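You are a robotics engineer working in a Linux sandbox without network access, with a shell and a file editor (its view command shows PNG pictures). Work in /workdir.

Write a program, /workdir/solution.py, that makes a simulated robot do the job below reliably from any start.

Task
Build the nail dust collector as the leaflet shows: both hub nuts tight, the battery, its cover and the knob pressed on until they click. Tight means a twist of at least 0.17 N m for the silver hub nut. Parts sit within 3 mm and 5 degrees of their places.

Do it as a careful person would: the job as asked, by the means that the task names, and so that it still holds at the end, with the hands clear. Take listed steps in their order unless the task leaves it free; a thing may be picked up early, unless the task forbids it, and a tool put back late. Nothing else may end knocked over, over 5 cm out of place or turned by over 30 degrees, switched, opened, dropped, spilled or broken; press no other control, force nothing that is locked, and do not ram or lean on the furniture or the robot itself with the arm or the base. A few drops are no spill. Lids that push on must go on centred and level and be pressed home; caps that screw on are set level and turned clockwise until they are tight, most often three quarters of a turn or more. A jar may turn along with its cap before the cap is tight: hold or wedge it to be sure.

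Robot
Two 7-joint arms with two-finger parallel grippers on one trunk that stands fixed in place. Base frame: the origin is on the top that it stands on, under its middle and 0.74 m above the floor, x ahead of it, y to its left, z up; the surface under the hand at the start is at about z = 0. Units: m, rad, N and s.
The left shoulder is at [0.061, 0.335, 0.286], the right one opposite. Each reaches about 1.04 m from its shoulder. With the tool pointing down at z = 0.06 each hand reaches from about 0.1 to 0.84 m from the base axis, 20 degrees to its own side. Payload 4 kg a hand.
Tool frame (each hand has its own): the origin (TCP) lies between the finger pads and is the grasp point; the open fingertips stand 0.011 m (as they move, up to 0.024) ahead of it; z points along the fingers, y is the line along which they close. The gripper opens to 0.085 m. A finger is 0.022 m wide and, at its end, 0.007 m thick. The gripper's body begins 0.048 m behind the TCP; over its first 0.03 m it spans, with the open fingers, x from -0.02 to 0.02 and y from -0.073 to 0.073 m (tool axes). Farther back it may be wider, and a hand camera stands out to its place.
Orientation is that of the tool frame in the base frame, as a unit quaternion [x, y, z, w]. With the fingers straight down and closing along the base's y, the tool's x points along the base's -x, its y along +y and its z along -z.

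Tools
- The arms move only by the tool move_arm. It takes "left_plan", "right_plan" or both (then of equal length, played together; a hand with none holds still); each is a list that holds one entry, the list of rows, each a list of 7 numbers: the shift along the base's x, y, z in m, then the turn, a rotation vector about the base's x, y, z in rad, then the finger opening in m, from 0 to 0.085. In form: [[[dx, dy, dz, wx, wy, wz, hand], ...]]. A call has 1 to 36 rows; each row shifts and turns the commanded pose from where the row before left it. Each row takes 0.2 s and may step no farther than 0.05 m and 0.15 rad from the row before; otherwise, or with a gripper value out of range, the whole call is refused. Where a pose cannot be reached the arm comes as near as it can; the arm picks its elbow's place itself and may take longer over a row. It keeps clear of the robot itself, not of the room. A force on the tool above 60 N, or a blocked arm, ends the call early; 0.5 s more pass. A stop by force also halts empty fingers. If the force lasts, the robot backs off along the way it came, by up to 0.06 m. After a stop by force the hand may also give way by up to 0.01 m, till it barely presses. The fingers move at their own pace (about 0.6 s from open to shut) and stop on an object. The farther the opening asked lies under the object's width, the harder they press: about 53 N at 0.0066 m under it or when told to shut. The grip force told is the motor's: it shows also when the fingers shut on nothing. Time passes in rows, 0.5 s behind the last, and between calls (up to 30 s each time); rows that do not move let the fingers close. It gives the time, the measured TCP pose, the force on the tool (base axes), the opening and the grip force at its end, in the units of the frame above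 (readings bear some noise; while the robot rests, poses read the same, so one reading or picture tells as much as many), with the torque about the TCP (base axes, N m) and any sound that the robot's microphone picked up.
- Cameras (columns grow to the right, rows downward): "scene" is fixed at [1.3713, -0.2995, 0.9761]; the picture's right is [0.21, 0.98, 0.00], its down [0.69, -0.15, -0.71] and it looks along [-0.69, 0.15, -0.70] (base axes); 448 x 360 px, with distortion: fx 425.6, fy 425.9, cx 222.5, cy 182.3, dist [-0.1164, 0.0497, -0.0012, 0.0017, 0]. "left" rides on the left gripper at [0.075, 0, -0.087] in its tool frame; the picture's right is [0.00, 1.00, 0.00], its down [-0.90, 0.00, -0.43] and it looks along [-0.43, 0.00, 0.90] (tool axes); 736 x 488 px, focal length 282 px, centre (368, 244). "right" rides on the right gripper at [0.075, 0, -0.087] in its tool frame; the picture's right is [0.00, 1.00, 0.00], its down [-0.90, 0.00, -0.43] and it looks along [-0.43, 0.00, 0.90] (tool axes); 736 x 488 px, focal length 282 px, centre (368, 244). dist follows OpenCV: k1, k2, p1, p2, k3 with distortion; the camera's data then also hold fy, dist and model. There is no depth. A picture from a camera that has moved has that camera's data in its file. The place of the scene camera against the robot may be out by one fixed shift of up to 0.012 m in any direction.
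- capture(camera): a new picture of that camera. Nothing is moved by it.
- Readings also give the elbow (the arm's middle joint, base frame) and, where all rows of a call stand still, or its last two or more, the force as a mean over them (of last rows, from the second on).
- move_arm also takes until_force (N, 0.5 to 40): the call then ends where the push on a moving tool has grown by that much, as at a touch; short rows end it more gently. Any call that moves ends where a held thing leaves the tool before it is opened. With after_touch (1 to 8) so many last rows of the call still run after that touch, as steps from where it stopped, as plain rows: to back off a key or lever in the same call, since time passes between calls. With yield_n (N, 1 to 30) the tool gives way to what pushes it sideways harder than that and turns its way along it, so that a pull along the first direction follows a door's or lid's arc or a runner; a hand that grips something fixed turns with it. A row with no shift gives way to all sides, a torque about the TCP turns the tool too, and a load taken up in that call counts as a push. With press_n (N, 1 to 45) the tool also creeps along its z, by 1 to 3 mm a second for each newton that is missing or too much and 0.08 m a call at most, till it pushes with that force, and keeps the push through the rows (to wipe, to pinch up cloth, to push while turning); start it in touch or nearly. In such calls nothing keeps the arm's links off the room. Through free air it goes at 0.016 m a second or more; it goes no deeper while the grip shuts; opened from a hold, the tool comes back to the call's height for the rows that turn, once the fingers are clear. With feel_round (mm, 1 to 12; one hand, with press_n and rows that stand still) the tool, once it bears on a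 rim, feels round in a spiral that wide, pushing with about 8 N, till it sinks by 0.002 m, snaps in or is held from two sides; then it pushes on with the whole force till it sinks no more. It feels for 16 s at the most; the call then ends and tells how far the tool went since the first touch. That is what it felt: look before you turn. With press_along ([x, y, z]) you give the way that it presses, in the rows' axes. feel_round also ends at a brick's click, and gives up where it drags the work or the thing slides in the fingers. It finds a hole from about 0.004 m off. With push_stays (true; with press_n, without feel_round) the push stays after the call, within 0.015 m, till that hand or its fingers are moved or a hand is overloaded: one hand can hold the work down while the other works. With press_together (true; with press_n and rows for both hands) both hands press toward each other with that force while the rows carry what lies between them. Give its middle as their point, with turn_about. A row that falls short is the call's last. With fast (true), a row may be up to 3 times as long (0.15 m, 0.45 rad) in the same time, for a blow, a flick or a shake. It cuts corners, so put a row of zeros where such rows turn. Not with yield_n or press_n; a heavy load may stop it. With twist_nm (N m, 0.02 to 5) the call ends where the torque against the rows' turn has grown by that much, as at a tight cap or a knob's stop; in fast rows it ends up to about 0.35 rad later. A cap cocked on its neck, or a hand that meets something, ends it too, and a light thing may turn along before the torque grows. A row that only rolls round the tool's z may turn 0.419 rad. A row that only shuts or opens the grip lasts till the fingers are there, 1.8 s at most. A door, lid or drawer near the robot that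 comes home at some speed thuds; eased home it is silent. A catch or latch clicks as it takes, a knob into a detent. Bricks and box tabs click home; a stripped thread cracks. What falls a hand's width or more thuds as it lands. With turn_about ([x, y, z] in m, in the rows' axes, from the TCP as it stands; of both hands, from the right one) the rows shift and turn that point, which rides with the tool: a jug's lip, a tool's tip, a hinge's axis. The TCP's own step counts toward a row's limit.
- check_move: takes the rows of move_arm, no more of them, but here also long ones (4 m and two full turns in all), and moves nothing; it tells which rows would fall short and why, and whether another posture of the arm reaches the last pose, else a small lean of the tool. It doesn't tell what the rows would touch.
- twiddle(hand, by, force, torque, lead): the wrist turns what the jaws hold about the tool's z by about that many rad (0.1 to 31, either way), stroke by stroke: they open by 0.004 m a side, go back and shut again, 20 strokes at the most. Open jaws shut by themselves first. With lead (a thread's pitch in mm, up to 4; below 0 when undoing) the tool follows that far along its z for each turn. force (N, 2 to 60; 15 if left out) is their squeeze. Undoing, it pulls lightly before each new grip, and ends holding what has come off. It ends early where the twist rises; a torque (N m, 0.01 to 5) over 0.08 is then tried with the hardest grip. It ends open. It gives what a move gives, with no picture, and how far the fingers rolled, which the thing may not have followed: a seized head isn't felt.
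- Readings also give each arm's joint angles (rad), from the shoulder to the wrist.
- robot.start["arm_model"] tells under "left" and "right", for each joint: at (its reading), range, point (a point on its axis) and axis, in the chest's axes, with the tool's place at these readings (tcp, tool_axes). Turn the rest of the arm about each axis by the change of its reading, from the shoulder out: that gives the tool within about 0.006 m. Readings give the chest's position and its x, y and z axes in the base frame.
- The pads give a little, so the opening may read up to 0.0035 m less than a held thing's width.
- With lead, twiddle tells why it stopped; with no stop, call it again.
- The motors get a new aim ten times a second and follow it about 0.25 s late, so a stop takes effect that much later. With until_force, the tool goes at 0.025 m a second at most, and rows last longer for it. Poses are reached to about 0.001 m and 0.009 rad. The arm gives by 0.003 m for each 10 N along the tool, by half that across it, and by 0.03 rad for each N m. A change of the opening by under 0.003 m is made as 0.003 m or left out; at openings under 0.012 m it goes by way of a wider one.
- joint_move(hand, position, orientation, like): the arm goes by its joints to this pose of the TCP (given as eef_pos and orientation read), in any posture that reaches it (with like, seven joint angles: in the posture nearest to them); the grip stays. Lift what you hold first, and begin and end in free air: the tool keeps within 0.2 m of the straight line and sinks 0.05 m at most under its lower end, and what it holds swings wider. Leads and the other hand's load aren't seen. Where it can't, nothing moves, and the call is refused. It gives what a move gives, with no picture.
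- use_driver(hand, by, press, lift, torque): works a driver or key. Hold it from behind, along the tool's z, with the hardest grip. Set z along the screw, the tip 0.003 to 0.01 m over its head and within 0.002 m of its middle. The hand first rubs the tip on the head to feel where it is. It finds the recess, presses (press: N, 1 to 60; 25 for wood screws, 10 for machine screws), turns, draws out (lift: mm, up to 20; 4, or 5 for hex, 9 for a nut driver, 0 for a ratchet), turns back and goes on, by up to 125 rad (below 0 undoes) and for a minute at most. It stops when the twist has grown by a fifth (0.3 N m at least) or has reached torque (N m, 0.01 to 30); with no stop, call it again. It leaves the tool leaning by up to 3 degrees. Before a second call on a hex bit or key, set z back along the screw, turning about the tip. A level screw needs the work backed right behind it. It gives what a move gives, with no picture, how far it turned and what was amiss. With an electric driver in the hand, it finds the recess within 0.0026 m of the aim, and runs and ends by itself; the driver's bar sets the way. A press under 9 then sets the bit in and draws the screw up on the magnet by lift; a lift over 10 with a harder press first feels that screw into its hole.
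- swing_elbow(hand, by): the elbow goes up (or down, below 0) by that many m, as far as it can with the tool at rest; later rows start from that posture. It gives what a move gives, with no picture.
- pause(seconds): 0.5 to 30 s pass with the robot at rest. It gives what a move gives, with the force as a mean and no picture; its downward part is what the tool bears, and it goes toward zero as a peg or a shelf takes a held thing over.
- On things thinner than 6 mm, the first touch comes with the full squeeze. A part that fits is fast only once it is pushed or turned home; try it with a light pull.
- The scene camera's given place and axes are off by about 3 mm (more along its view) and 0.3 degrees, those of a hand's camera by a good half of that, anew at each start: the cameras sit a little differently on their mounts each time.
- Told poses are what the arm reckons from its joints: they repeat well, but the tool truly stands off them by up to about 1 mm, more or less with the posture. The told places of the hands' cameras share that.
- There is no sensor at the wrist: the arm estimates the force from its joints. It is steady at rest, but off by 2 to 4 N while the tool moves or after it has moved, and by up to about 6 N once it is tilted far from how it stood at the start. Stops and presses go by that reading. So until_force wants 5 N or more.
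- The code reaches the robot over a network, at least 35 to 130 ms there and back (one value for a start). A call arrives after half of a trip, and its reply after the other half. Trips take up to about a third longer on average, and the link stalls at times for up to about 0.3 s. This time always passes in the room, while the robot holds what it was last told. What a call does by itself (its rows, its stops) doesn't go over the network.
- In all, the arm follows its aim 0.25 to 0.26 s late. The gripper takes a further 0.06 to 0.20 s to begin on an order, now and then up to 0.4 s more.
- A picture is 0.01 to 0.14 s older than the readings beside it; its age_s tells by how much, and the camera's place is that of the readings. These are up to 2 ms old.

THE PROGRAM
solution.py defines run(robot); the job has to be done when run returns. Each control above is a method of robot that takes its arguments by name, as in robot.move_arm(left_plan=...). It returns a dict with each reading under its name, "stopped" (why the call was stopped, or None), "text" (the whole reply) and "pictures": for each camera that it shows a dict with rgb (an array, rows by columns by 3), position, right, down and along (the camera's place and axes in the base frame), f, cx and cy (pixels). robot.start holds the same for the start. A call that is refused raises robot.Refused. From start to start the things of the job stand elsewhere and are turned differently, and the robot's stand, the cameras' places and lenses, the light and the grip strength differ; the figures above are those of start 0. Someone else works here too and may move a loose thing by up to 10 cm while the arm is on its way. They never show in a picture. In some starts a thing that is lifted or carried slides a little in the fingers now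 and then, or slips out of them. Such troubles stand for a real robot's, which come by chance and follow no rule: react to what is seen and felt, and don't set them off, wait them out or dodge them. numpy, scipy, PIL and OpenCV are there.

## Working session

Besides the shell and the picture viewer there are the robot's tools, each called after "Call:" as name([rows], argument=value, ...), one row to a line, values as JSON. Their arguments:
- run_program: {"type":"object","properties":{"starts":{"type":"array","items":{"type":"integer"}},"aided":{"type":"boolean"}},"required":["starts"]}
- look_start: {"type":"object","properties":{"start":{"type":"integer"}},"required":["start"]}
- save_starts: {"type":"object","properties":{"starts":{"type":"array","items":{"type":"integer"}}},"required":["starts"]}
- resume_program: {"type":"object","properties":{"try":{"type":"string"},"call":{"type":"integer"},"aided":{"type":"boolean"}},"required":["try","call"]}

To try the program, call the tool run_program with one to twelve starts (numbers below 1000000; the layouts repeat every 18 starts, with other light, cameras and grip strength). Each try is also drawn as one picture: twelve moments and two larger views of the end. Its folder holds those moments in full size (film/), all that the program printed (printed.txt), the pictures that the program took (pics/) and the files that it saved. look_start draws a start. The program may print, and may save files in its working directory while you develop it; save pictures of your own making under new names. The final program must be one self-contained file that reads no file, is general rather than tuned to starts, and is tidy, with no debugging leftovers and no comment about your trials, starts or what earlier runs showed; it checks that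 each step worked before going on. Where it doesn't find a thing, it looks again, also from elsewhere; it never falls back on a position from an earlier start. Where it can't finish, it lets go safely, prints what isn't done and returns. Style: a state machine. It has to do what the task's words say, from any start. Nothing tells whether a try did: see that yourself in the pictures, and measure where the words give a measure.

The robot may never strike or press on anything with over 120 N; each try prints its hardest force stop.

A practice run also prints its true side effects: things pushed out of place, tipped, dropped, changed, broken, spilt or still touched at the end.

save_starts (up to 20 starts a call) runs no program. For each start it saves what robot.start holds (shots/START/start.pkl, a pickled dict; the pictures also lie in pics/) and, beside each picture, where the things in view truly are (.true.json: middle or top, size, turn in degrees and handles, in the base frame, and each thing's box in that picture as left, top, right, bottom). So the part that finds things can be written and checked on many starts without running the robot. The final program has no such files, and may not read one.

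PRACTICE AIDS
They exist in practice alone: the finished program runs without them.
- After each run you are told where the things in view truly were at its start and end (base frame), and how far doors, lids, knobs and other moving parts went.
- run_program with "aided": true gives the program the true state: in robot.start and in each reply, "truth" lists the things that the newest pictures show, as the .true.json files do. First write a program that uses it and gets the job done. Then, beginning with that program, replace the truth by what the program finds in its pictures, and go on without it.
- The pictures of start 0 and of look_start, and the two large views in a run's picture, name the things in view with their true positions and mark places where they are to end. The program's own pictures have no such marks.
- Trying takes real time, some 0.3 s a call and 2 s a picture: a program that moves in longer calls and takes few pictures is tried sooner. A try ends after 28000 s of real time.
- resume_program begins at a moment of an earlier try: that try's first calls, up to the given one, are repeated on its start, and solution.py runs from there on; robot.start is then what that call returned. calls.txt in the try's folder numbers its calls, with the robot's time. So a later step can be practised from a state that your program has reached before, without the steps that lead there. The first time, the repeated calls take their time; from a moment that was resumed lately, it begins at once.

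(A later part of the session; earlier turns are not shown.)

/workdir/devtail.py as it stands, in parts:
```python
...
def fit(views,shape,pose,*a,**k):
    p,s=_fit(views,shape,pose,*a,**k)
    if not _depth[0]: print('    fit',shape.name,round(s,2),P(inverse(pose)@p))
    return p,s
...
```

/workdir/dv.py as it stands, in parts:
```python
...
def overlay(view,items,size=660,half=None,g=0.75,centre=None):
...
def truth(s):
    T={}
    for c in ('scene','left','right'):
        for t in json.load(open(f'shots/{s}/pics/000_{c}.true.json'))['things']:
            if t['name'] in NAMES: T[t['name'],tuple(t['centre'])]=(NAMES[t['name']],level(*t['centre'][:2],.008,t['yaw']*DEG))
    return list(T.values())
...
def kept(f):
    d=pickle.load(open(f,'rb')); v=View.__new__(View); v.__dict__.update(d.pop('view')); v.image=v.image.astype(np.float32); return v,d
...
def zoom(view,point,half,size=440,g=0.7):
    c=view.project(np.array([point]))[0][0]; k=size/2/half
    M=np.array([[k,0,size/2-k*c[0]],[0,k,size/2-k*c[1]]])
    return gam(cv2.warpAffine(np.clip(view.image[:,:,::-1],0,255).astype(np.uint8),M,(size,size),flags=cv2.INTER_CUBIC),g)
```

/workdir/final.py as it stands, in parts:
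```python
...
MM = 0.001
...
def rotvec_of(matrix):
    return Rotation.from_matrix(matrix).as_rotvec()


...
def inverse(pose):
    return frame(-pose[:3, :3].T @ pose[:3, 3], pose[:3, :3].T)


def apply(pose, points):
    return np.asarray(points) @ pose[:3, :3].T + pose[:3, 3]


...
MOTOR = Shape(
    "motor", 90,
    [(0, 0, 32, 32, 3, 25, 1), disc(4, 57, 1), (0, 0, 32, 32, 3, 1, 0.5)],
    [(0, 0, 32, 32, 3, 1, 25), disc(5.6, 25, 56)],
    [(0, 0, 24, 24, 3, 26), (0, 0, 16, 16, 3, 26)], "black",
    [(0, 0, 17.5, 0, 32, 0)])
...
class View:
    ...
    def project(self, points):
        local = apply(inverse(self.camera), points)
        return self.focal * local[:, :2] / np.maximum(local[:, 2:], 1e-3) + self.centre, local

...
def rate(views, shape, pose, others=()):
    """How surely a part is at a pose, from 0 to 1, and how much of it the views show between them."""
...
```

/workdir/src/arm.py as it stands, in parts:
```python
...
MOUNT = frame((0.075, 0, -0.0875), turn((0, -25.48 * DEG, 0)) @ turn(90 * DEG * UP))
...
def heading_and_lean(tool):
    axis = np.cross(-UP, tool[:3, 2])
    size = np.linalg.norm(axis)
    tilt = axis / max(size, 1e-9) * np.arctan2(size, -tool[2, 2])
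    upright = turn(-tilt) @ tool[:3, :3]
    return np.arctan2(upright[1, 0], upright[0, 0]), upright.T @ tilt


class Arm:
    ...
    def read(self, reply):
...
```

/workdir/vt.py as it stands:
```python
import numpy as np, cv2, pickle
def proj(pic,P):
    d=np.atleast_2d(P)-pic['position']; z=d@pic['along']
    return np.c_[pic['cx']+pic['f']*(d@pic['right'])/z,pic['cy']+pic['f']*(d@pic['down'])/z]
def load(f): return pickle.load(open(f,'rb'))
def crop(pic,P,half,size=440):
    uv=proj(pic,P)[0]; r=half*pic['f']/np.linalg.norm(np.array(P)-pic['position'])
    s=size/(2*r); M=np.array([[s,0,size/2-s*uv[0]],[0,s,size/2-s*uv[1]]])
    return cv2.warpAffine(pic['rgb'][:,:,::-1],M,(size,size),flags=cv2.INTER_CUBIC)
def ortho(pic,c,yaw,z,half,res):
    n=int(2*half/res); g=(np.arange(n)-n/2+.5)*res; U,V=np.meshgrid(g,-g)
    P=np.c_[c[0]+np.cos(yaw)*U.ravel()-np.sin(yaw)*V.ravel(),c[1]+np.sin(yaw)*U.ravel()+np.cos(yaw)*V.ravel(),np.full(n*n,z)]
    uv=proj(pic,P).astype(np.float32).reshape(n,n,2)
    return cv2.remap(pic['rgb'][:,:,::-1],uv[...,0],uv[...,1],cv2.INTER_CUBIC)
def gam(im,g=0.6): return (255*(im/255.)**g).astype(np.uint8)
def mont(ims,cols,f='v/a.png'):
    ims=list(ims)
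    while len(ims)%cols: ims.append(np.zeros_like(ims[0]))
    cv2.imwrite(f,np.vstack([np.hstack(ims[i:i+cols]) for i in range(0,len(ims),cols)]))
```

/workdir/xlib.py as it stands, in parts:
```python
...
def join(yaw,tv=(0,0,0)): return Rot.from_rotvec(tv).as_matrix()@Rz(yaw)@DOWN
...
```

Call:
run_program(starts=[1,2,4])

```text
start 1: the program ran to its end; ended at 219 s after 122 calls; force stops 0; side effects: none; picture: runs/012_start1/film.png
truly, at the start (base frame, m): dust collector base middle [0.512, -0.12, 0.029], turned 2.0 degrees; fan motor middle [0.703, -0.291, 0.037], turned 8.0 degrees; fan impeller middle [0.684, -0.192, 0.018], turned 2.0 degrees; pleated dust filter middle [0.68, -0.072, 0.021], turned 2.0 degrees; fan motor middle [0.82, -0.273, 0.037], turned 62.0 degrees; fan impeller middle [0.808, -0.191, 0.018], turned 152.0 degrees; pleated dust filter middle [0.788, -0.069, 0.021], turned 2.0 degrees; fan shroud middle [0.286, -0.078, 0.046], turned 2.0 degrees; steel grille middle [0.295, -0.294, 0.018], turned 2.0 degrees; wrist rest middle [0.292, -0.189, 0.048], turned 2.0 degrees; silver hub nut middle [0.446, -0.26, 0.014], turned 2.0 degrees; silver hub nut middle [0.506, -0.258, 0.014], turned 2.0 degrees; orange battery pack middle [0.463, -0.314, 0.02], turned 2.0 degrees; battery cover middle [0.578, -0.31, 0.015], turned 2.0 degrees; speed knob middle [0.581, -0.253, 0.016], turned 2.0 degrees; dust collector leaflet middle [0.552, 0.155, 0.133], turned 2.0 degrees
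truly, at the end (base frame, m): dust collector base middle [0.512, -0.12, 0.029], turned 2.0 degrees; fan motor middle [0.467, -0.117, 0.049], turned 2.0 degrees; fan impeller middle [0.684, -0.192, 0.018], turned 2.0 degrees; pleated dust filter middle [0.68, -0.072, 0.021], turned 2.0 degrees; fan motor middle [0.82, -0.273, 0.037], turned 62.0 degrees; fan impeller middle [0.808, -0.191, 0.018], turned 152.0 degrees; pleated dust filter middle [0.788, -0.069, 0.021], turned 2.0 degrees; fan shroud middle [0.286, -0.078, 0.046], turned 2.0 degrees; steel grille middle [0.295, -0.294, 0.018], turned 2.0 degrees; wrist rest middle [0.292, -0.189, 0.048], turned 2.0 degrees; silver hub nut middle [0.446, -0.26, 0.014], turned 2.0 degrees; silver hub nut middle [0.506, -0.258, 0.014], turned 2.0 degrees; orange battery pack middle [0.463, -0.314, 0.02], turned 2.0 degrees; battery cover middle [0.578, -0.31, 0.015], turned 2.0 degrees; speed knob middle [0.581, -0.253, 0.016], turned 2.0 degrees; dust collector board middle [0.514, -0.182, 0.004], turned 2.0 degrees
65 -1.2  -0.    0.17  0.  ]
== 0 pick call 59 t 126.8 real 242
    lower -1.0 [-0.7 -1.   0.4] [-0.02  0.05]
    look 64
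    fit motor 0.88 [-0.29 -0.1   0.    0.15  0.  ]
    fit motor 0.91 [ 0.26 -0.15  0.64  0.03  0.44]
== 0 carry call 64 t 133.6 real 253
== 0 align call 66 t 138.2 real 259
    look 68
    fit motor 0.76 [-3.24  0.11 -3.97 -0.36  1.26]
    fit base 0.83 [ 0.3  -0.02  0.    0.08  0.  ]
    lower 0.2 [-0.5 -0.5  0.7] [-0.24  0.89]
== 0 align call 70 t 141.6 real 264
    look 72
    fit motor 0.9 [-0.53  0.54  2.48  0.12  3.32]
    fit base 0.86 [0.09 0.14 0.   0.05 0.  ]
    lower -0.1 [-0.5 -1.4 -0.8] [-0.31  0.39]
== 0 align call 74 t 144.6 real 268
    look 76
    fit motor 0.78 [ 0.43 -0.34 -2.59  0.02  3.09]
    fit base 0.81 [-0.15 -0.49  0.   -0.02  0.  ]
    lower 0.4 [-1.1 -0.4 -0.9] [0.19 0.38]
== 0 align call 78 t 147.6 real 271
    look 80
    fit motor 0.77 [-0.44 -0.06 -0.38  0.01  0.21]
    fit base 0.83 [-0.13 -0.07 -0.    0.01  0.  ]
== 0 insert call 80 t 148.8 real 273
    lower 9.5 [-0.3 -1.9  1.6] [ 0.7 -0.1]
== 0 align call 86 t 157.2 real 287
    look 88
    fit motor 0.9 [-0.03  0.15  2.73  0.06  2.66]
    fit base 0.85 [0.12 0.16 0.   0.   0.  ]
    lower 0.2 [-0.9 -1.3 -0.1] [-0.01  0.31]
== 0 align call 90 t 160.2 real 291
    look 92
    fit motor 0.78 [-0.42 -0.08 -3.24 -0.02  2.61]
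    fit base 0.81 [-0.1  -0.03  0.   -0.1   0.  ]
    lower 0.4 [-0.7 -0.1 -1.2] [1.46 0.19]
== 0 align call 94 t 163.2 real 295
    look 96
    fit motor 0.77 [-0.16 -0.   -0.1  -0.01  2.58]
    fit base 0.86 [0.04 0.23 0.   0.16 0.  ]
== 0 insert call 96 t 164.4 real 297
    lower 8.9 [-2.  -1.2  1.5] [0.4 0.2]
      ! 103 the right tool went since the first touch: [-0.0016, -0.0019, -0.0005]
    lower 8.4 [-0.2 -0.9  0. ] [-0.7 -1.8]
== 0 align call 105 t 192.9 real 356
    look 107
    fit motor 0.8 [ 0.57 -0.04  1.69  0.07 14.74]
    fit base 0.84 [ 0.2   0.11 -0.    0.    0.  ]
== 0 insert call 107 t 194.1 real 358
    lower 11.4 [-0.1 -1.3  1.6] [-0.2  0.4]
      ! 114 the right tool went since the first touch: [-0.0052, 0.0002, -0.014]
      ! 114 stopped in row 5 (right hand): it sank and bears again, or is held from two sides; the commanded pose is now the measured one
    lower -1.9 [-6.4  0.7 -1.5] [-4.   0.3]
== 0 inspect call 117 t 214.4 real 401
    look 122
    fit base 0.87 [-0.2   0.08  0.   -0.12  0.  ]
    fit motor 0.72 [ 0.07 -0.37  0.   -0.15  0.  ]
step 1: motor fitted
== 1 approach call 122 t 218.5 real 404

start 2: the program ran to its end; ended at 288 s after 188 calls; force stops 0; side effects: none; picture: runs/012_start2/film.png
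truly, at the start (base frame, m): dust collector base middle [0.57, 0.118, 0.029], turned 180.0 degrees; fan motor middle [0.385, 0.295, 0.037], turned -174.0 degrees; fan impeller middle [0.4, 0.195, 0.018], turned 180.0 degrees; pleated dust filter middle [0.4, 0.075, 0.021], turned 180.0 degrees; fan motor middle [0.323, 0.29, 0.037], turned -134.0 degrees; fan impeller middle [0.295, 0.195, 0.018], turned -160.0 degrees; pleated dust filter middle [0.292, 0.075, 0.021], turned 180.0 degrees; fan shroud middle [0.794, 0.068, 0.046], turned 180.0 degrees; steel grille middle [0.792, 0.284, 0.018], turned 180.0 degrees; wrist rest middle [0.792, 0.179, 0.048], turned 180.0 degrees; silver hub nut middle [0.656, 0.244, 0.014], turned 161.0 degrees; silver hub nut middle [0.58, 0.255, 0.014], turned 180.0 degrees; orange battery pack middle [0.625, 0.31, 0.02], turned 180.0 degrees; battery cover middle [0.51, 0.31, 0.015], turned 180.0 degrees; speed knob middle [0.505, 0.253, 0.016], turned 180.0 degrees; dust collector leaflet middle [0.603, -0.165, 0.133], turned 177.0 degrees
truly, at the end (base frame, m): dust collector base middle [0.57, 0.118, 0.029], turned 180.0 degrees; fan motor middle [0.385, 0.295, 0.037], turned -174.0 degrees; fan impeller middle [0.4, 0.195, 0.018], turned 180.0 degrees; pleated dust filter middle [0.4, 0.075, 0.021], turned 180.0 degrees; fan motor middle [0.323, 0.29, 0.037], turned -134.0 degrees; fan impeller middle [0.295, 0.195, 0.018], turned -160.0 degrees; pleated dust filter middle [0.292, 0.075, 0.021], turned 180.0 degrees; fan shroud middle [0.794, 0.068, 0.046], turned 180.0 degrees; steel grille middle [0.792, 0.284, 0.018], turned 180.0 degrees; wrist rest middle [0.792, 0.179, 0.048], turned 180.0 degrees; silver hub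 nut middle [0.656, 0.244, 0.014], turned 161.0 degrees; silver hub nut middle [0.58, 0.255, 0.014], turned 180.0 degrees; orange battery pack middle [0.625, 0.31, 0.02], turned 180.0 degrees; battery cover middle [0.51, 0.31, 0.015], turned 180.0 degrees; speed knob middle [0.505, 0.253, 0.016], turned 180.0 degrees; scrap tray middle [0.175, 0.065, 0.012], turned 180.0 degrees
 look 75
    fit motor 0.58 [ 0.42  0.86 -0.   -0.32  0.  ]
== 0 pick call 75 t 144.8 real 255
    lower 1.3 [-0.8  2.9  4.4] [-0.19  0.43]
    look 81
    fit motor 0.27 [ 0.68 -0.82 -0.   -2.26  0.  ]
== 0 approach call 83 t 154.9 real 264
    look 88
    fit motor 0.38 [-0.3  -0.09  0.    5.06  0.  ]
== 0 survey call 88 t 159.0 real 268
    look 92
    look 95
    detect motor 0.008 1.9 s [(0.58, 428, -196, 10), (0.55, 456, -188, 9), (0.41, 453, 53, 90), (0.38, 481, 4, -3)]
== 0 approach call 95 t 167.8 real 277
    look 99
    fit motor 0.62 [-0.05 -1.53 -0.    0.11  0.  ]
== 0 pick call 99 t 175.8 real 283
    lower 36.8 [0.2 0.3 0.4] [0.32 0.13]
== 0 approach call 105 t 183.1 real 289
    look 110
    fit motor 0.4 [-0.92  1.15  0.    5.22  0.  ]
== 0 survey call 110 t 186.7 real 292
    look 114
    look 117
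    detect motor 0.008 2.2 s [(0.57, 466, -212, 12), (0.53, 428, -221, 7), (0.5, 556, 3, 90), (0.49, 590, 3, 90), (0.47, 327, 1, 95)]
== 0 approach call 117 t 194.5 real 301
    look 121
    fit motor 0.51 [ 1.78  0.13 -0.   -0.17  0.  ]
== 0 pick call 121 t 202.1 real 307
    lower 0.3 [-0.7  0.3  4.1] [0.45 1.13]
    look 127
    fit motor 0.29 [-0.04  0.95  0.   -5.42  0.  ]
== 0 approach call 129 t 212.8 real 318
    look 134
    fit motor 0.42 [-1.89 -1.69  0.    5.43  0.  ]
== 0 survey call 134 t 216.8 real 321
    look 138
    look 141
    detect motor 0.008 2.3 s [(0.56, 464, -257, 17), (0.55, 441, -265, 17), (0.55, 471, -255, 18), (0.54, 467, -263, 20), (0.53, 443, -256, 17)]
== 0 approach call 141 t 225.0 real 330
    look 145
    fit motor 0.56 [ 1.04 -5.13 -0.   -3.05  0.  ]
== 0 pick call 145 t 231.3 real 335
    lower 2.5 [-0.6  2.3  5.1] [ 0.19 -0.29]
    look 157
    fit motor 0.56 [-0.69 -1.47  0.    7.91  0.  ]
== 0 approach call 159 t 248.2 real 348
    look 164
    fit motor 0.36 [-0.11  2.    0.    2.01  0.  ]
== 0 survey call 164 t 252.3 real 351
    look 168
    look 171
    detect motor 0.008 2.1 s [(0.54, 446, -311, 24), (0.53, 441, -300, 23), (0.52, 466, -290, 24), (0.52, 472, -287, 22), (0.47, 447, -297, 22)]
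== 0 approach call 171 t 262.9 real 361
    look 175
    fit motor 0.52 [ 2.21  1.3  -0.   -2.31  0.  ]
== 0 pick call 175 t 269.4 real 365
    lower 0.2 [0.3 0.5 3.7] [-0.74  0.75]
    look 184
    fit motor 0.35 [ 0.42 -0.09  0.   -4.26  0.  ]
stopped: too many tries to approach
not done: motor, motor, impeller, impeller, hub nut, hub nut, battery, knob, battery cover, shroud, filter, filter, grille, wrist rest

start 4: the program ran to its end; ended at 173 s after 84 calls; force stops 0; side effects: none; picture: runs/012_start4/film.png
truly, at the start (base frame, m): dust collector base middle [0.486, -0.107, 0.029], turned 135.0 degrees; fan motor middle [0.481, 0.148, 0.037], turned 141.0 degrees; fan impeller middle [0.421, 0.067, 0.018], turned 135.0 degrees; pleated dust filter middle [0.336, -0.018, 0.021], turned 135.0 degrees; fan motor middle [0.389, 0.245, 0.037], turned 163.0 degrees; fan impeller middle [0.33, 0.176, 0.018], turned 130.0 degrees; pleated dust filter middle [0.26, 0.059, 0.021], turned 135.0 degrees; fan shroud middle [0.61, -0.301, 0.046], turned 135.0 degrees; steel grille middle [0.761, -0.147, 0.018], turned 135.0 degrees; wrist rest middle [0.687, -0.221, 0.048], turned 135.0 degrees; silver hub nut middle [0.633, -0.06, 0.014], turned 135.0 degrees; silver hub nut middle [0.59, -0.018, 0.014], turned 135.0 degrees; orange battery pack middle [0.661, -0.011, 0.02], turned 135.0 degrees; battery cover middle [0.58, 0.071, 0.015], turned 135.0 degrees; speed knob middle [0.536, 0.034, 0.016], turned 135.0 degrees; dust collector leaflet middle [0.282, -0.253, 0.133], turned 128.0 degrees
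truly, at the end (base frame, m): dust collector base middle [0.487, -0.107, 0.029], turned 135.0 degrees; fan motor middle [0.515, -0.142, 0.049], turned 135.0 degrees; fan impeller middle [0.421, 0.067, 0.018], turned 135.0 degrees; pleated dust filter middle [0.336, -0.018, 0.021], turned 135.0 degrees; fan motor middle [0.389, 0.245, 0.037], turned 163.0 degrees; fan impeller middle [0.33, 0.176, 0.018], turned 130.0 degrees; pleated dust filter middle [0.26, 0.059, 0.021], turned 135.0 degrees; fan shroud middle [0.61, -0.301, 0.046], turned 135.0 degrees; steel grille middle [0.761, -0.147, 0.018], turned 135.0 degrees; wrist rest middle [0.687, -0.221, 0.048], turned 135.0 degrees; silver hub nut middle [0.633, -0.06, 0.014], turned 135.0 degrees; silver hub nut middle [0.59, -0.018, 0.014], turned 135.0 degrees; orange battery pack middle [0.661, -0.011, 0.02], turned 135.0 degrees; battery cover middle [0.58, 0.071, 0.015], turned 135.0 degrees; speed knob middle [0.536, 0.034, 0.016], turned 135.0 degrees; dust collector board middle [0.53, -0.064, 0.004], turned 135.0 degrees
.42, 653, -2, 134), (0.42, 653, -2, 134), (0.39, 646, 5, 134), (0.39, 646, 5, 134)]
    detect impeller 0.008 1.5 s [(0.7, 331, 177, 0), (0.7, 331, 177, -1), (0.58, 421, 68, 4), (0.58, 421, 68, -6), (0.33, 433, 75, 5)]
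    detect battery cover 0.008 16.2 s [(0.69, 581, 71, 134), (0.69, 581, 71, 134), (0.55, 251, -78, 128), (0.53, 261, -91, 126), (0.49, 462, -332, 125)]
    detect knob 0.008 5.9 s [(0.55, 537, 35, 11), (0.55, 538, 36, -11), (0.55, 538, 36, 7), (0.53, 386, -351, 25), (0.48, 383, -348, 2)]
    detect hub nut 0.008 2.6 s [(0.55, 634, -60, 11), (0.54, 592, -17, 11), (0.43, 302, -157, -1), (0.31, 296, -132, 14)]
== 0 approach call 38 t 65.6 real 167
    look 42
    fit motor 0.72 [0.65 1.24 0.   0.89 0.  ]
    fit impeller 0.82 [-1.2   1.15 -0.    8.56  0.  ]
    fit battery cover 0.86 [ 1.14  2.41 -0.   -0.03  0.  ]
    fit knob 0.93 [-2.92 -1.01 -0.   -3.97  0.  ]
    fit hub nut 0.94 [-3.43 -0.68  0.    6.84  0.  ]
    fit hub nut 0.96 [-3.6  -0.92  0.    2.31  0.  ]
== 0 pick call 42 t 99.3 real 187
    lower 0.8 [0.4 0.1 2. ] [-0.31  0.35]
    look 47
    fit motor 0.88 [-0.43  0.34  0.   -0.92  0.  ]
    fit motor 0.9 [ 0.32  0.11  0.48 -0.04  0.1 ]
== 0 carry call 47 t 105.8 real 197
== 0 align call 49 t 110.2 real 202
    look 51
    fit motor 0.76 [-3.21 -0.39 -4.29  0.21  1.36]
    fit base 0.84 [ 0.16 -0.19  0.   -0.07  0.  ]
== 0 insert call 51 t 111.2 real 204
    lower 9.9 [ 1.1 -0.6  1.8] [0.5 0. ]
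== 0 align call 58 t 120.6 real 219
    look 60
    fit motor 0.79 [-1.19  0.19 -0.87  0.2   0.76]
    fit base 0.84 [ 0.16 -0.1   0.   -0.03  0.  ]
== 0 insert call 60 t 121.6 real 221
    lower 9.2 [ 0.  -0.4  1.1] [0.6 0.3]
      ! 65 the right tool went since the first touch: [-0.0001, -0.0023, -0.0003]
    lower 8.6 [-1.  -0.4  1.3] [ 0.5 -1.6]
== 0 align call 67 t 147.3 real 300
    look 69
    fit motor 0.79 [-0.19 -0.12 -0.04  0.18  0.38]
    fit base 0.8 [ 0.06 -0.34  0.    0.02  0.  ]
== 0 insert call 69 t 148.4 real 302
    lower 8.8 [-0.4 -1.6  0.8] [0.4 0.2]
      ! 76 the right tool went since the first touch: [-0.0035, -0.0045, -0.0142]
      ! 76 stopped in row 5 (right hand): it sank and bears again, or is held from two sides; the commanded pose is now the measured one
    lower -3.2 [-3.  -3.9 -2.7] [-2.3 -3.6]
== 0 inspect call 79 t 168.7 real 345
    look 84
    fit base 0.81 [-0.14  0.58  0.    0.09  0.  ]
    fit motor 0.68 [ 0.19 -0.28  0.   -0.13  0.  ]
step 1: motor fitted
== 1 approach call 84 t 172.6 real 348
```

```bash
cd /workdir; head -40 runs/012_start2/printed.txt | cut -c1-220; echo; head -36 runs/012_start1/printed.txt | cut -c1-220; cat > /tmp/a.py <<'E'
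exec(open('dv.py').read())
ims=[]
for f in ['012_start4/v0047','012_start4/v0051','012_start1/v0064','012_start1/v0068']:
    v,d=kept(f'runs/{f}.pkl'); 
    pose=d['part'][1] if d['held'] is None else v.tool@d['held']
    ims.append(zoom(v,apply(pose,[0,0,.025]),90,g=0.6)); ims.append(overlay(v,[(MOTOR,pose)],size=440,half=90,g=.6,centre=v.project(apply(pose,[[0,0,.025]]))[0][0]))
mont(ims,4)
E
python /tmp/a.py
```

```text
== 0 find_base call 0 t 0 real 0
    detect base 0.008 2.8 s [(0.86, 570, 120, 180), (0.62, 570, 120, 0), (0.55, 569, 123, 90), (0.52, 569, 123, -90), (0.44, 506, -71, -5)]
    detect base 0.008 2.4 s [(0.86, 571, 117, 180), (0.53, 572, 103, 0), (0.39, 569, 104, 90), (0.38, 570, 30, -3), (0.38, 569, 104, -90)]
== 0 take_position call 0 t 0 real 5
== 0 calibrate call 6 t 21.9 real 17
    look 8
    detect base 0.008 1.6 s [(0.84, 569, 117, -180), (0.64, 569, 117, 0), (0.46, 570, 114, -90), (0.45, 569, 114, 90), (0.44, 617, 114, -90)]
    look 11
    look 14
    look 17
    look 20
    fit base 0.84 [-0.85 -1.2  -0.   -0.01  0.  ]
== 0 survey call 20 t 39.1 real 34
    look 23
    look 26
    look 29
    look 32
    look 35
    look 38
    detect shroud 0.008 12.5 s [(0.85, 794, 68, -180), (0.45, 443, -82, 89), (0.39, 782, 157, 180), (0.31, 748, 62, 95), (0.3, 777, 112, 180)]
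    detect wrist rest 0.008 13.3 s [(0.68, 792, 179, 180), (0.55, 769, 179, 180), (0.53, 823, 179, -180), (0.48, 739, 179, -180), (0.46, 850, 179, -180)]
    detect grille 0.008 14.2 s [(0.89, 792, 283, 0), (0.89, 792, 283, -180), (0.71, 843, 283, 0), (0.61, 755, 283, 0), (0.5, 865, -133, 91)]
    detect filter 0.008 13.9 s [(0.83, 400, 74, 180), (0.82, 292, 75, -180), (0.7, 292, 78, -180), (0.62, 360, 74, 180), (0.62, 360, 74, 180)]
    detect motor 0.008 25.4 s [(0.57, 686, 51, 0), (0.48, 772, 86, 90), (0.45, 819, 86, 90), (0.44, 454, 133, 90), (0.4, 819, 72, -2)]
    detect battery 0.008 31.4 s [(0.87, 625, 310, 180), (0.63, 636, 310, 0), (0.63, 612, 310, 0), (0.62, 637, 310, 0), (0.59, 605, 310, 180)]
    detect impeller 0.008 2.6 s [(0.79, 400, 195, -6), (0.77, 295, 195, 3), (0.41, 282, 192, -1), (0.41, 282, 193, 5), (0.37, 280, 210, -5)]
    detect battery cover 0.008 17.6 s [(0.82, 510, 310, 0), (0.72, 441, -94, 91), (0.58, 520, 310, 0), (0.54, 458, -74, -1), (0.0, 870, -15, 0)]
    detect knob 0.008 3.8 s [(0.87, 505, 253, 5), (0.87, 505, 253, -2), (0.87, 505, 253, -3), (0.63, 761, -163, -2), (0.63, 761, -163, -9)]
    detect hub nut 0.008 2.3 s [(0.87, 580, 255, -11), (0.85, 656, 244, -5), (0.56, 764, -166, 0), (0.45, 495, -71, 2), (0.41, 435, -72, 5)]
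== 0 approach call 38 t 65.5 real 191
    look 42
    fit motor 0.58 [-3.17  0.66  0.    0.11  0.  ]
== 0 survey call 42 t 100.2 real 209
    look 46
    look 49
    fit motor 0.38 [ 1.33  0.81 -0.    0.35  0.  ]
    detect motor 0.008 1.8 s [(0.61, 550, -134, 52), (0.49, 844, 49, 0), (0.45, 686, 35, -1)]
== 0 approach call 49 t 109.6 real 220
    look 53
    fit motor 0.38 [-1.37 -0.6  -0.   -3.18  0.  ]

== 0 find_base call 0 t 0 real 0
    detect base 0.008 2.5 s [(0.78, 511, -119, 2), (0.56, 511, -118, -178), (0.47, 508, -41, 2), (0.43, 554, 316, 2), (0.41, 511, -117, 91)]
    detect base 0.008 2.4 s [(0.88, 511, -120, 2), (0.65, 511, -120, -178), (0.56, 293, -254, 91), (0.52, 294, -254, -88), (0.44, 293, -254, -1)]
== 0 take_position call 0 t 0 real 5
== 0 calibrate call 6 t 22.3 real 18
    look 8
    detect base 0.008 1.8 s [(0.83, 514, -120, 2), (0.58, 513, -120, -178), (0.55, 318, -240, 1), (0.53, 318, -240, 91), (0.49, 318, -240, -89)]
    look 11
    look 14
    look 17
    look 20
    fit base 0.84 [-0.88  0.02 -0.    0.47  0.  ]
== 0 survey call 20 t 40.0 real 34
    look 23
    look 26
    look 29
    look 32
    look 35
    look 38
    detect shroud 0.008 15.9 s [(0.76, 286, -77, 2), (0.76, 286, -77, 2), (0.47, 323, -76, 2), (0.41, 243, -35, 91), (0.32, 330, -405, 2)]
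    detect wrist rest 0.008 16.1 s [(0.58, 292, -189, 2), (0.58, 292, -189, 2), (0.49, 298, -188, -178), (0.45, 270, -189, 2), (0.44, 270, -189, 2)]
    detect grille 0.008 13.4 s [(0.78, 297, -294, 2), (0.78, 297, -294, 2), (0.78, 297, -294, 2), (0.57, 260, -295, 2), (0.57, 260, -295, 2)]
    detect filter 0.008 14.3 s [(0.74, 788, -68, 2), (0.69, 680, -72, 2), (0.55, 748, -69, 2), (0.54, 720, -71, 2), (0.54, 828, -66, -177)]
    detect motor 0.008 28.5 s [(0.78, 822, -272, 62), (0.72, 704, -291, 8), (0.43, 619, -472, 59), (0.43, 685, -507, 20), (0.38, 261, -98, 2)]
    detect battery 0.008 27.8 s [(0.78, 464, -314, 2), (0.78, 464, -314, 2), (0.53, 451, -315, 2), (0.51, 434, -315, 2), (0.48, 478, -314, 2)]
    detect impeller 0.008 1.2 s [(0.79, 809, -190, 6), (0.67, 685, -191, 4), (0.34, 805, -217, 13)]
    detect battery cover 0.008 19.3 s [(0.63, 579, -310, 2), (0.62, 605, 121, 154), (0.6, 362, 76, 93), (0.53, 380, 60, 2), (0.52, 591, 93, 155)]
    detect knob 0.008 3.7 s [(0.68, 582, -253, 5), (0.68, 582, -253, 6), (0.58, 637, 159, -9), (0.55, 933, -407, 1), (0.53, 915, -467, -1)]
    detect hub nut 0.008 2.2 s [(0.82, 447, -260, 10), (0.76, 507, -257, -2), (0.49, 727, 210, 6), (0.45, 390, 110, 3), (0.41, 408, 66, -5)]
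== 0 approach call 38 t 67.5 real 198
    look 42
    fit motor 0.9 [-0.64  0.15  0.    0.27  0.  ]
    fit battery cover 0.94 [-0.7  -1.3  -0.    0.08  0.  ]
== 0 pick call 42 t 101.8 real 216
    lower -0.5 [-0.7 -1.7  0.3] [0.4  0.46]
    look 47
```

View /workdir/v/a.png

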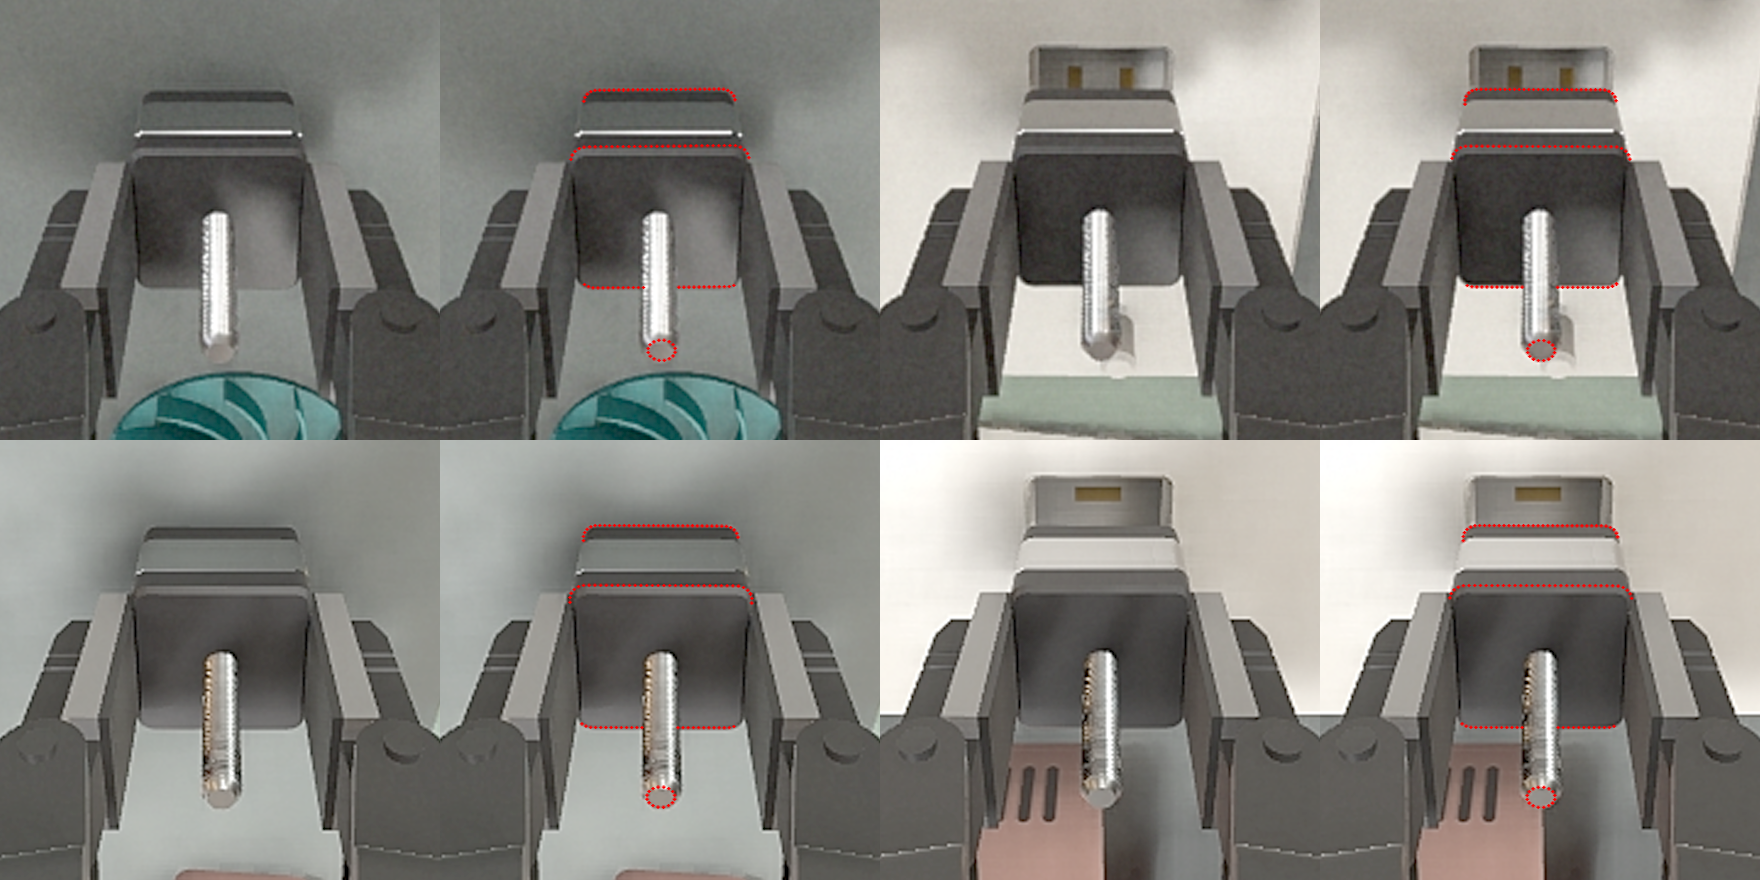

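```bash
cd /workdir; cat > /tmp/a.py <<'E'
exec(open('dv.py').read())
ims=[]
for n in (23,26,29,32,35,38):
    v,d=kept(f'runs/012_start2/v{n:04d}.pkl'); ims.append(cv2.resize(gam(v.image[:,:,::-1].astype(np.uint8),0.8),None,fx=.8,fy=.8,interpolation=cv2.INTER_AREA))
mont(ims,3)
for run,s in (('012_start4',4),('012_start1',1),('012_start2',2)):
  T=truth(s)
  for f in sorted(glob.glob(f'runs/{run}/v*.pkl'))[5:12]:
    v,d=kept(f); line=[]
    for sh,p in T:
        o=[t for t in T if t[1] is not p]
        q,su=fit([v],sh,p,others=o,reach=6); r,si=rate([v],sh,q,o)
        if si>.7: line.append(f"{sh.name[:4]} {r:.2f} ({(q[0,3]-p[0,3])/MM:.1f},{(q[1,3]-p[1,3])/MM:.1f})")
    print(run,f[-8:-4],'lean',round(np.degrees(np.linalg.norm(heading_and_lean(v.tool)[1]))),' '.join(line))
  print((inverse(MOUNT)@v.mount)[:3,3]/MM,np.degrees(rotvec_of((inverse(MOUNT)@v.mount)[:3,:3])))
E
python /tmp/a.py
```

```text
012_start4 0023 lean 0 base 0.83 (2.1,1.8) shro 0.95 (-0.9,0.5) wris 0.70 (0.2,-0.4) hub  0.93 (2.0,0.5) hub  0.95 (2.9,1.5) knob 0.96 (2.9,1.7)
012_start4 0026 lean 0 shro 0.95 (-0.6,1.1) gril 0.93 (1.4,-0.4) wris 0.76 (0.1,0.3) hub  0.92 (2.3,1.2) hub  0.95 (3.2,2.2) knob 0.94 (3.3,2.5)
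012_start4 0029 lean 0 base 0.87 (-0.3,1.1) impe 0.81 (0.9,2.4) filt 0.84 (-0.3,3.4) filt 0.85 (0.0,3.9) gril 0.97 (-1.7,-1.7) hub  0.90 (-0.4,-0.5) hub  0.87 (0.8,0.3) batt 0.98 (0.6,-0.3) batt 0.97 (1.2,-0.0) knob 0.88 (0.8,0.9)
012_start4 0032 lean 0 base 0.86 (0.3,1.8) impe 0.77 (1.1,3.2) filt 0.76 (0.2,4.1) hub  0.93 (-0.1,0.5) hub  0.93 (0.9,1.4) batt 0.94 (0.8,0.8) batt 0.91 (1.3,1.0) knob 0.95 (0.9,1.8)
012_start4 0035 lean 0 moto 0.85 (0.5,-0.5) impe 0.87 (-0.4,-0.2) filt 0.83 (-1.3,0.6) impe 0.87 (1.0,0.9) filt 0.92 (-1.1,0.9) batt 0.96 (-0.5,-2.7) batt 0.83 (-0.4,-2.3) knob 0.94 (-0.3,-1.7)
012_start4 0038 lean 0 moto 0.77 (0.7,0.0) impe 0.86 (-0.3,0.6) filt 0.90 (-1.0,1.6) moto 0.69 (1.8,1.0) impe 0.86 (1.3,1.5) filt 0.87 (-0.7,1.7)
012_start4 0042 lean 0 moto 0.72 (-0.1,1.1) impe 0.82 (-1.3,1.2) moto 0.91 (0.6,1.5) impe 0.83 (0.1,2.4) hub  0.94 (-2.5,-0.9) hub  0.95 (-1.3,-0.2) batt 0.86 (-1.1,-0.5) knob 0.93 (-1.2,-0.1)
[ 0.45 -0.81 -3.1 ] [-0.09 -0.25  0.46]
012_start1 0023 lean 0 gril 0.96 (1.7,0.7) wris 0.72 (0.6,1.0) hub  0.93 (1.8,1.2) hub  0.98 (1.8,1.4) batt 0.95 (2.0,0.6) batt 0.94 (2.0,1.1) knob 0.95 (1.9,1.3)
012_start1 0026 lean 0 shro 0.96 (0.1,0.7) gril 0.95 (1.5,0.9) wris 0.80 (0.3,0.6)
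012_start1 0029 lean 0 moto 0.83 (0.8,0.7) wris 0.74 (0.5,-0.5) hub  0.95 (1.2,0.1) hub  0.93 (1.2,0.4) batt 0.96 (1.3,-0.4) batt 0.84 (1.3,0.1) knob 0.84 (1.2,0.1)
012_start1 0032 lean 0 base 0.87 (-0.5,-0.2) impe 0.87 (0.3,1.4) filt 0.91 (-0.3,1.6) hub  0.94 (0.7,0.2) hub  0.91 (0.7,0.5) batt 0.97 (1.0,-0.4) batt 0.96 (0.9,0.3) knob 0.90 (0.7,0.2)
012_start1 0035 lean 10 moto 0.88 (1.4,-1.2) impe 0.89 (1.5,-0.3) filt 0.95 (1.0,-0.2) moto 0.77 (2.5,0.3) impe 0.88 (1.8,0.5) filt 0.93 (1.0,1.0) batt 0.93 (1.8,-1.8) knob 0.97 (1.6,-1.6)
012_start1 0038 lean 10 moto 0.81 (0.7,-0.3) impe 0.88 (0.7,0.1) filt 0.88 (-0.2,0.1) moto 0.85 (1.1,1.5) impe 0.90 (0.8,1.1) filt 0.92 (-0.2,1.4) batt 0.87 (1.3,-1.4) knob 0.96 (0.8,-1.3)
012_start1 0042 lean 0 moto 0.90 (0.3,-0.2) impe 0.87 (0.3,0.4) batt 0.94 (0.7,-1.1)
[-0.26 -0.86 -1.94] [-0.36  0.2  -0.43]
012_start2 0023 lean 10 shro 0.92 (-0.1,-0.6) gril 0.93 (0.0,-0.6) wris 0.70 (-0.1,-0.4) hub  0.93 (-0.1,-0.4) batt 0.93 (-0.1,-0.3)
012_start2 0026 lean 10 gril 0.92 (-0.5,-0.4) wris 0.69 (-0.4,-0.4) hub  0.84 (-0.5,-0.2) batt 0.96 (-0.9,0.1)
012_start2 0029 lean 0 base 0.82 (0.0,-0.6) impe 0.76 (-0.3,-0.9) filt 0.79 (-0.7,-1.5) impe 0.77 (-0.9,-1.1) hub  0.84 (-0.0,-0.6) hub  0.87 (-0.2,-0.7) batt 0.97 (-0.2,-0.4) batt 0.88 (-0.1,-0.7) knob 0.93 (-0.3,-0.7)
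012_start2 0032 lean 0 impe 0.78 (-0.3,-0.5) filt 0.90 (-0.4,-0.7) impe 0.79 (-0.7,-0.5) filt 0.87 (-0.8,-0.7) hub  0.93 (-0.1,-0.5) hub  0.93 (-0.1,-0.4) batt 0.94 (-0.2,-0.3) batt 0.76 (-0.1,-0.6) knob 0.93 (-0.3,-0.4)
012_start2 0035 lean 0 moto 0.84 (-0.3,-0.5) impe 0.87 (-0.3,-0.6) filt 0.91 (-0.2,-0.8) moto 0.78 (-0.4,-0.3) impe 0.85 (-0.2,-0.6) filt 0.85 (-0.4,-0.8)
012_start2 0038 lean 0 moto 0.82 (0.1,0.3) impe 0.85 (0.1,0.0) moto 0.84 (-0.1,0.6) impe 0.85 (0.1,-0.0) filt 0.91 (0.0,-0.2) hub  0.86 (0.5,-0.0) hub  0.92 (0.4,0.0) batt 0.94 (0.7,0.4) batt 0.89 (0.1,-0.0) knob 0.92 (0.3,0.1)
012_start2 0042 lean 8 hub  0.94 (-0.7,-0.1) batt 0.87 (-0.9,0.1)
[ 0.   -0.14 -2.43] [-0.12 -0.11  0.02]
```

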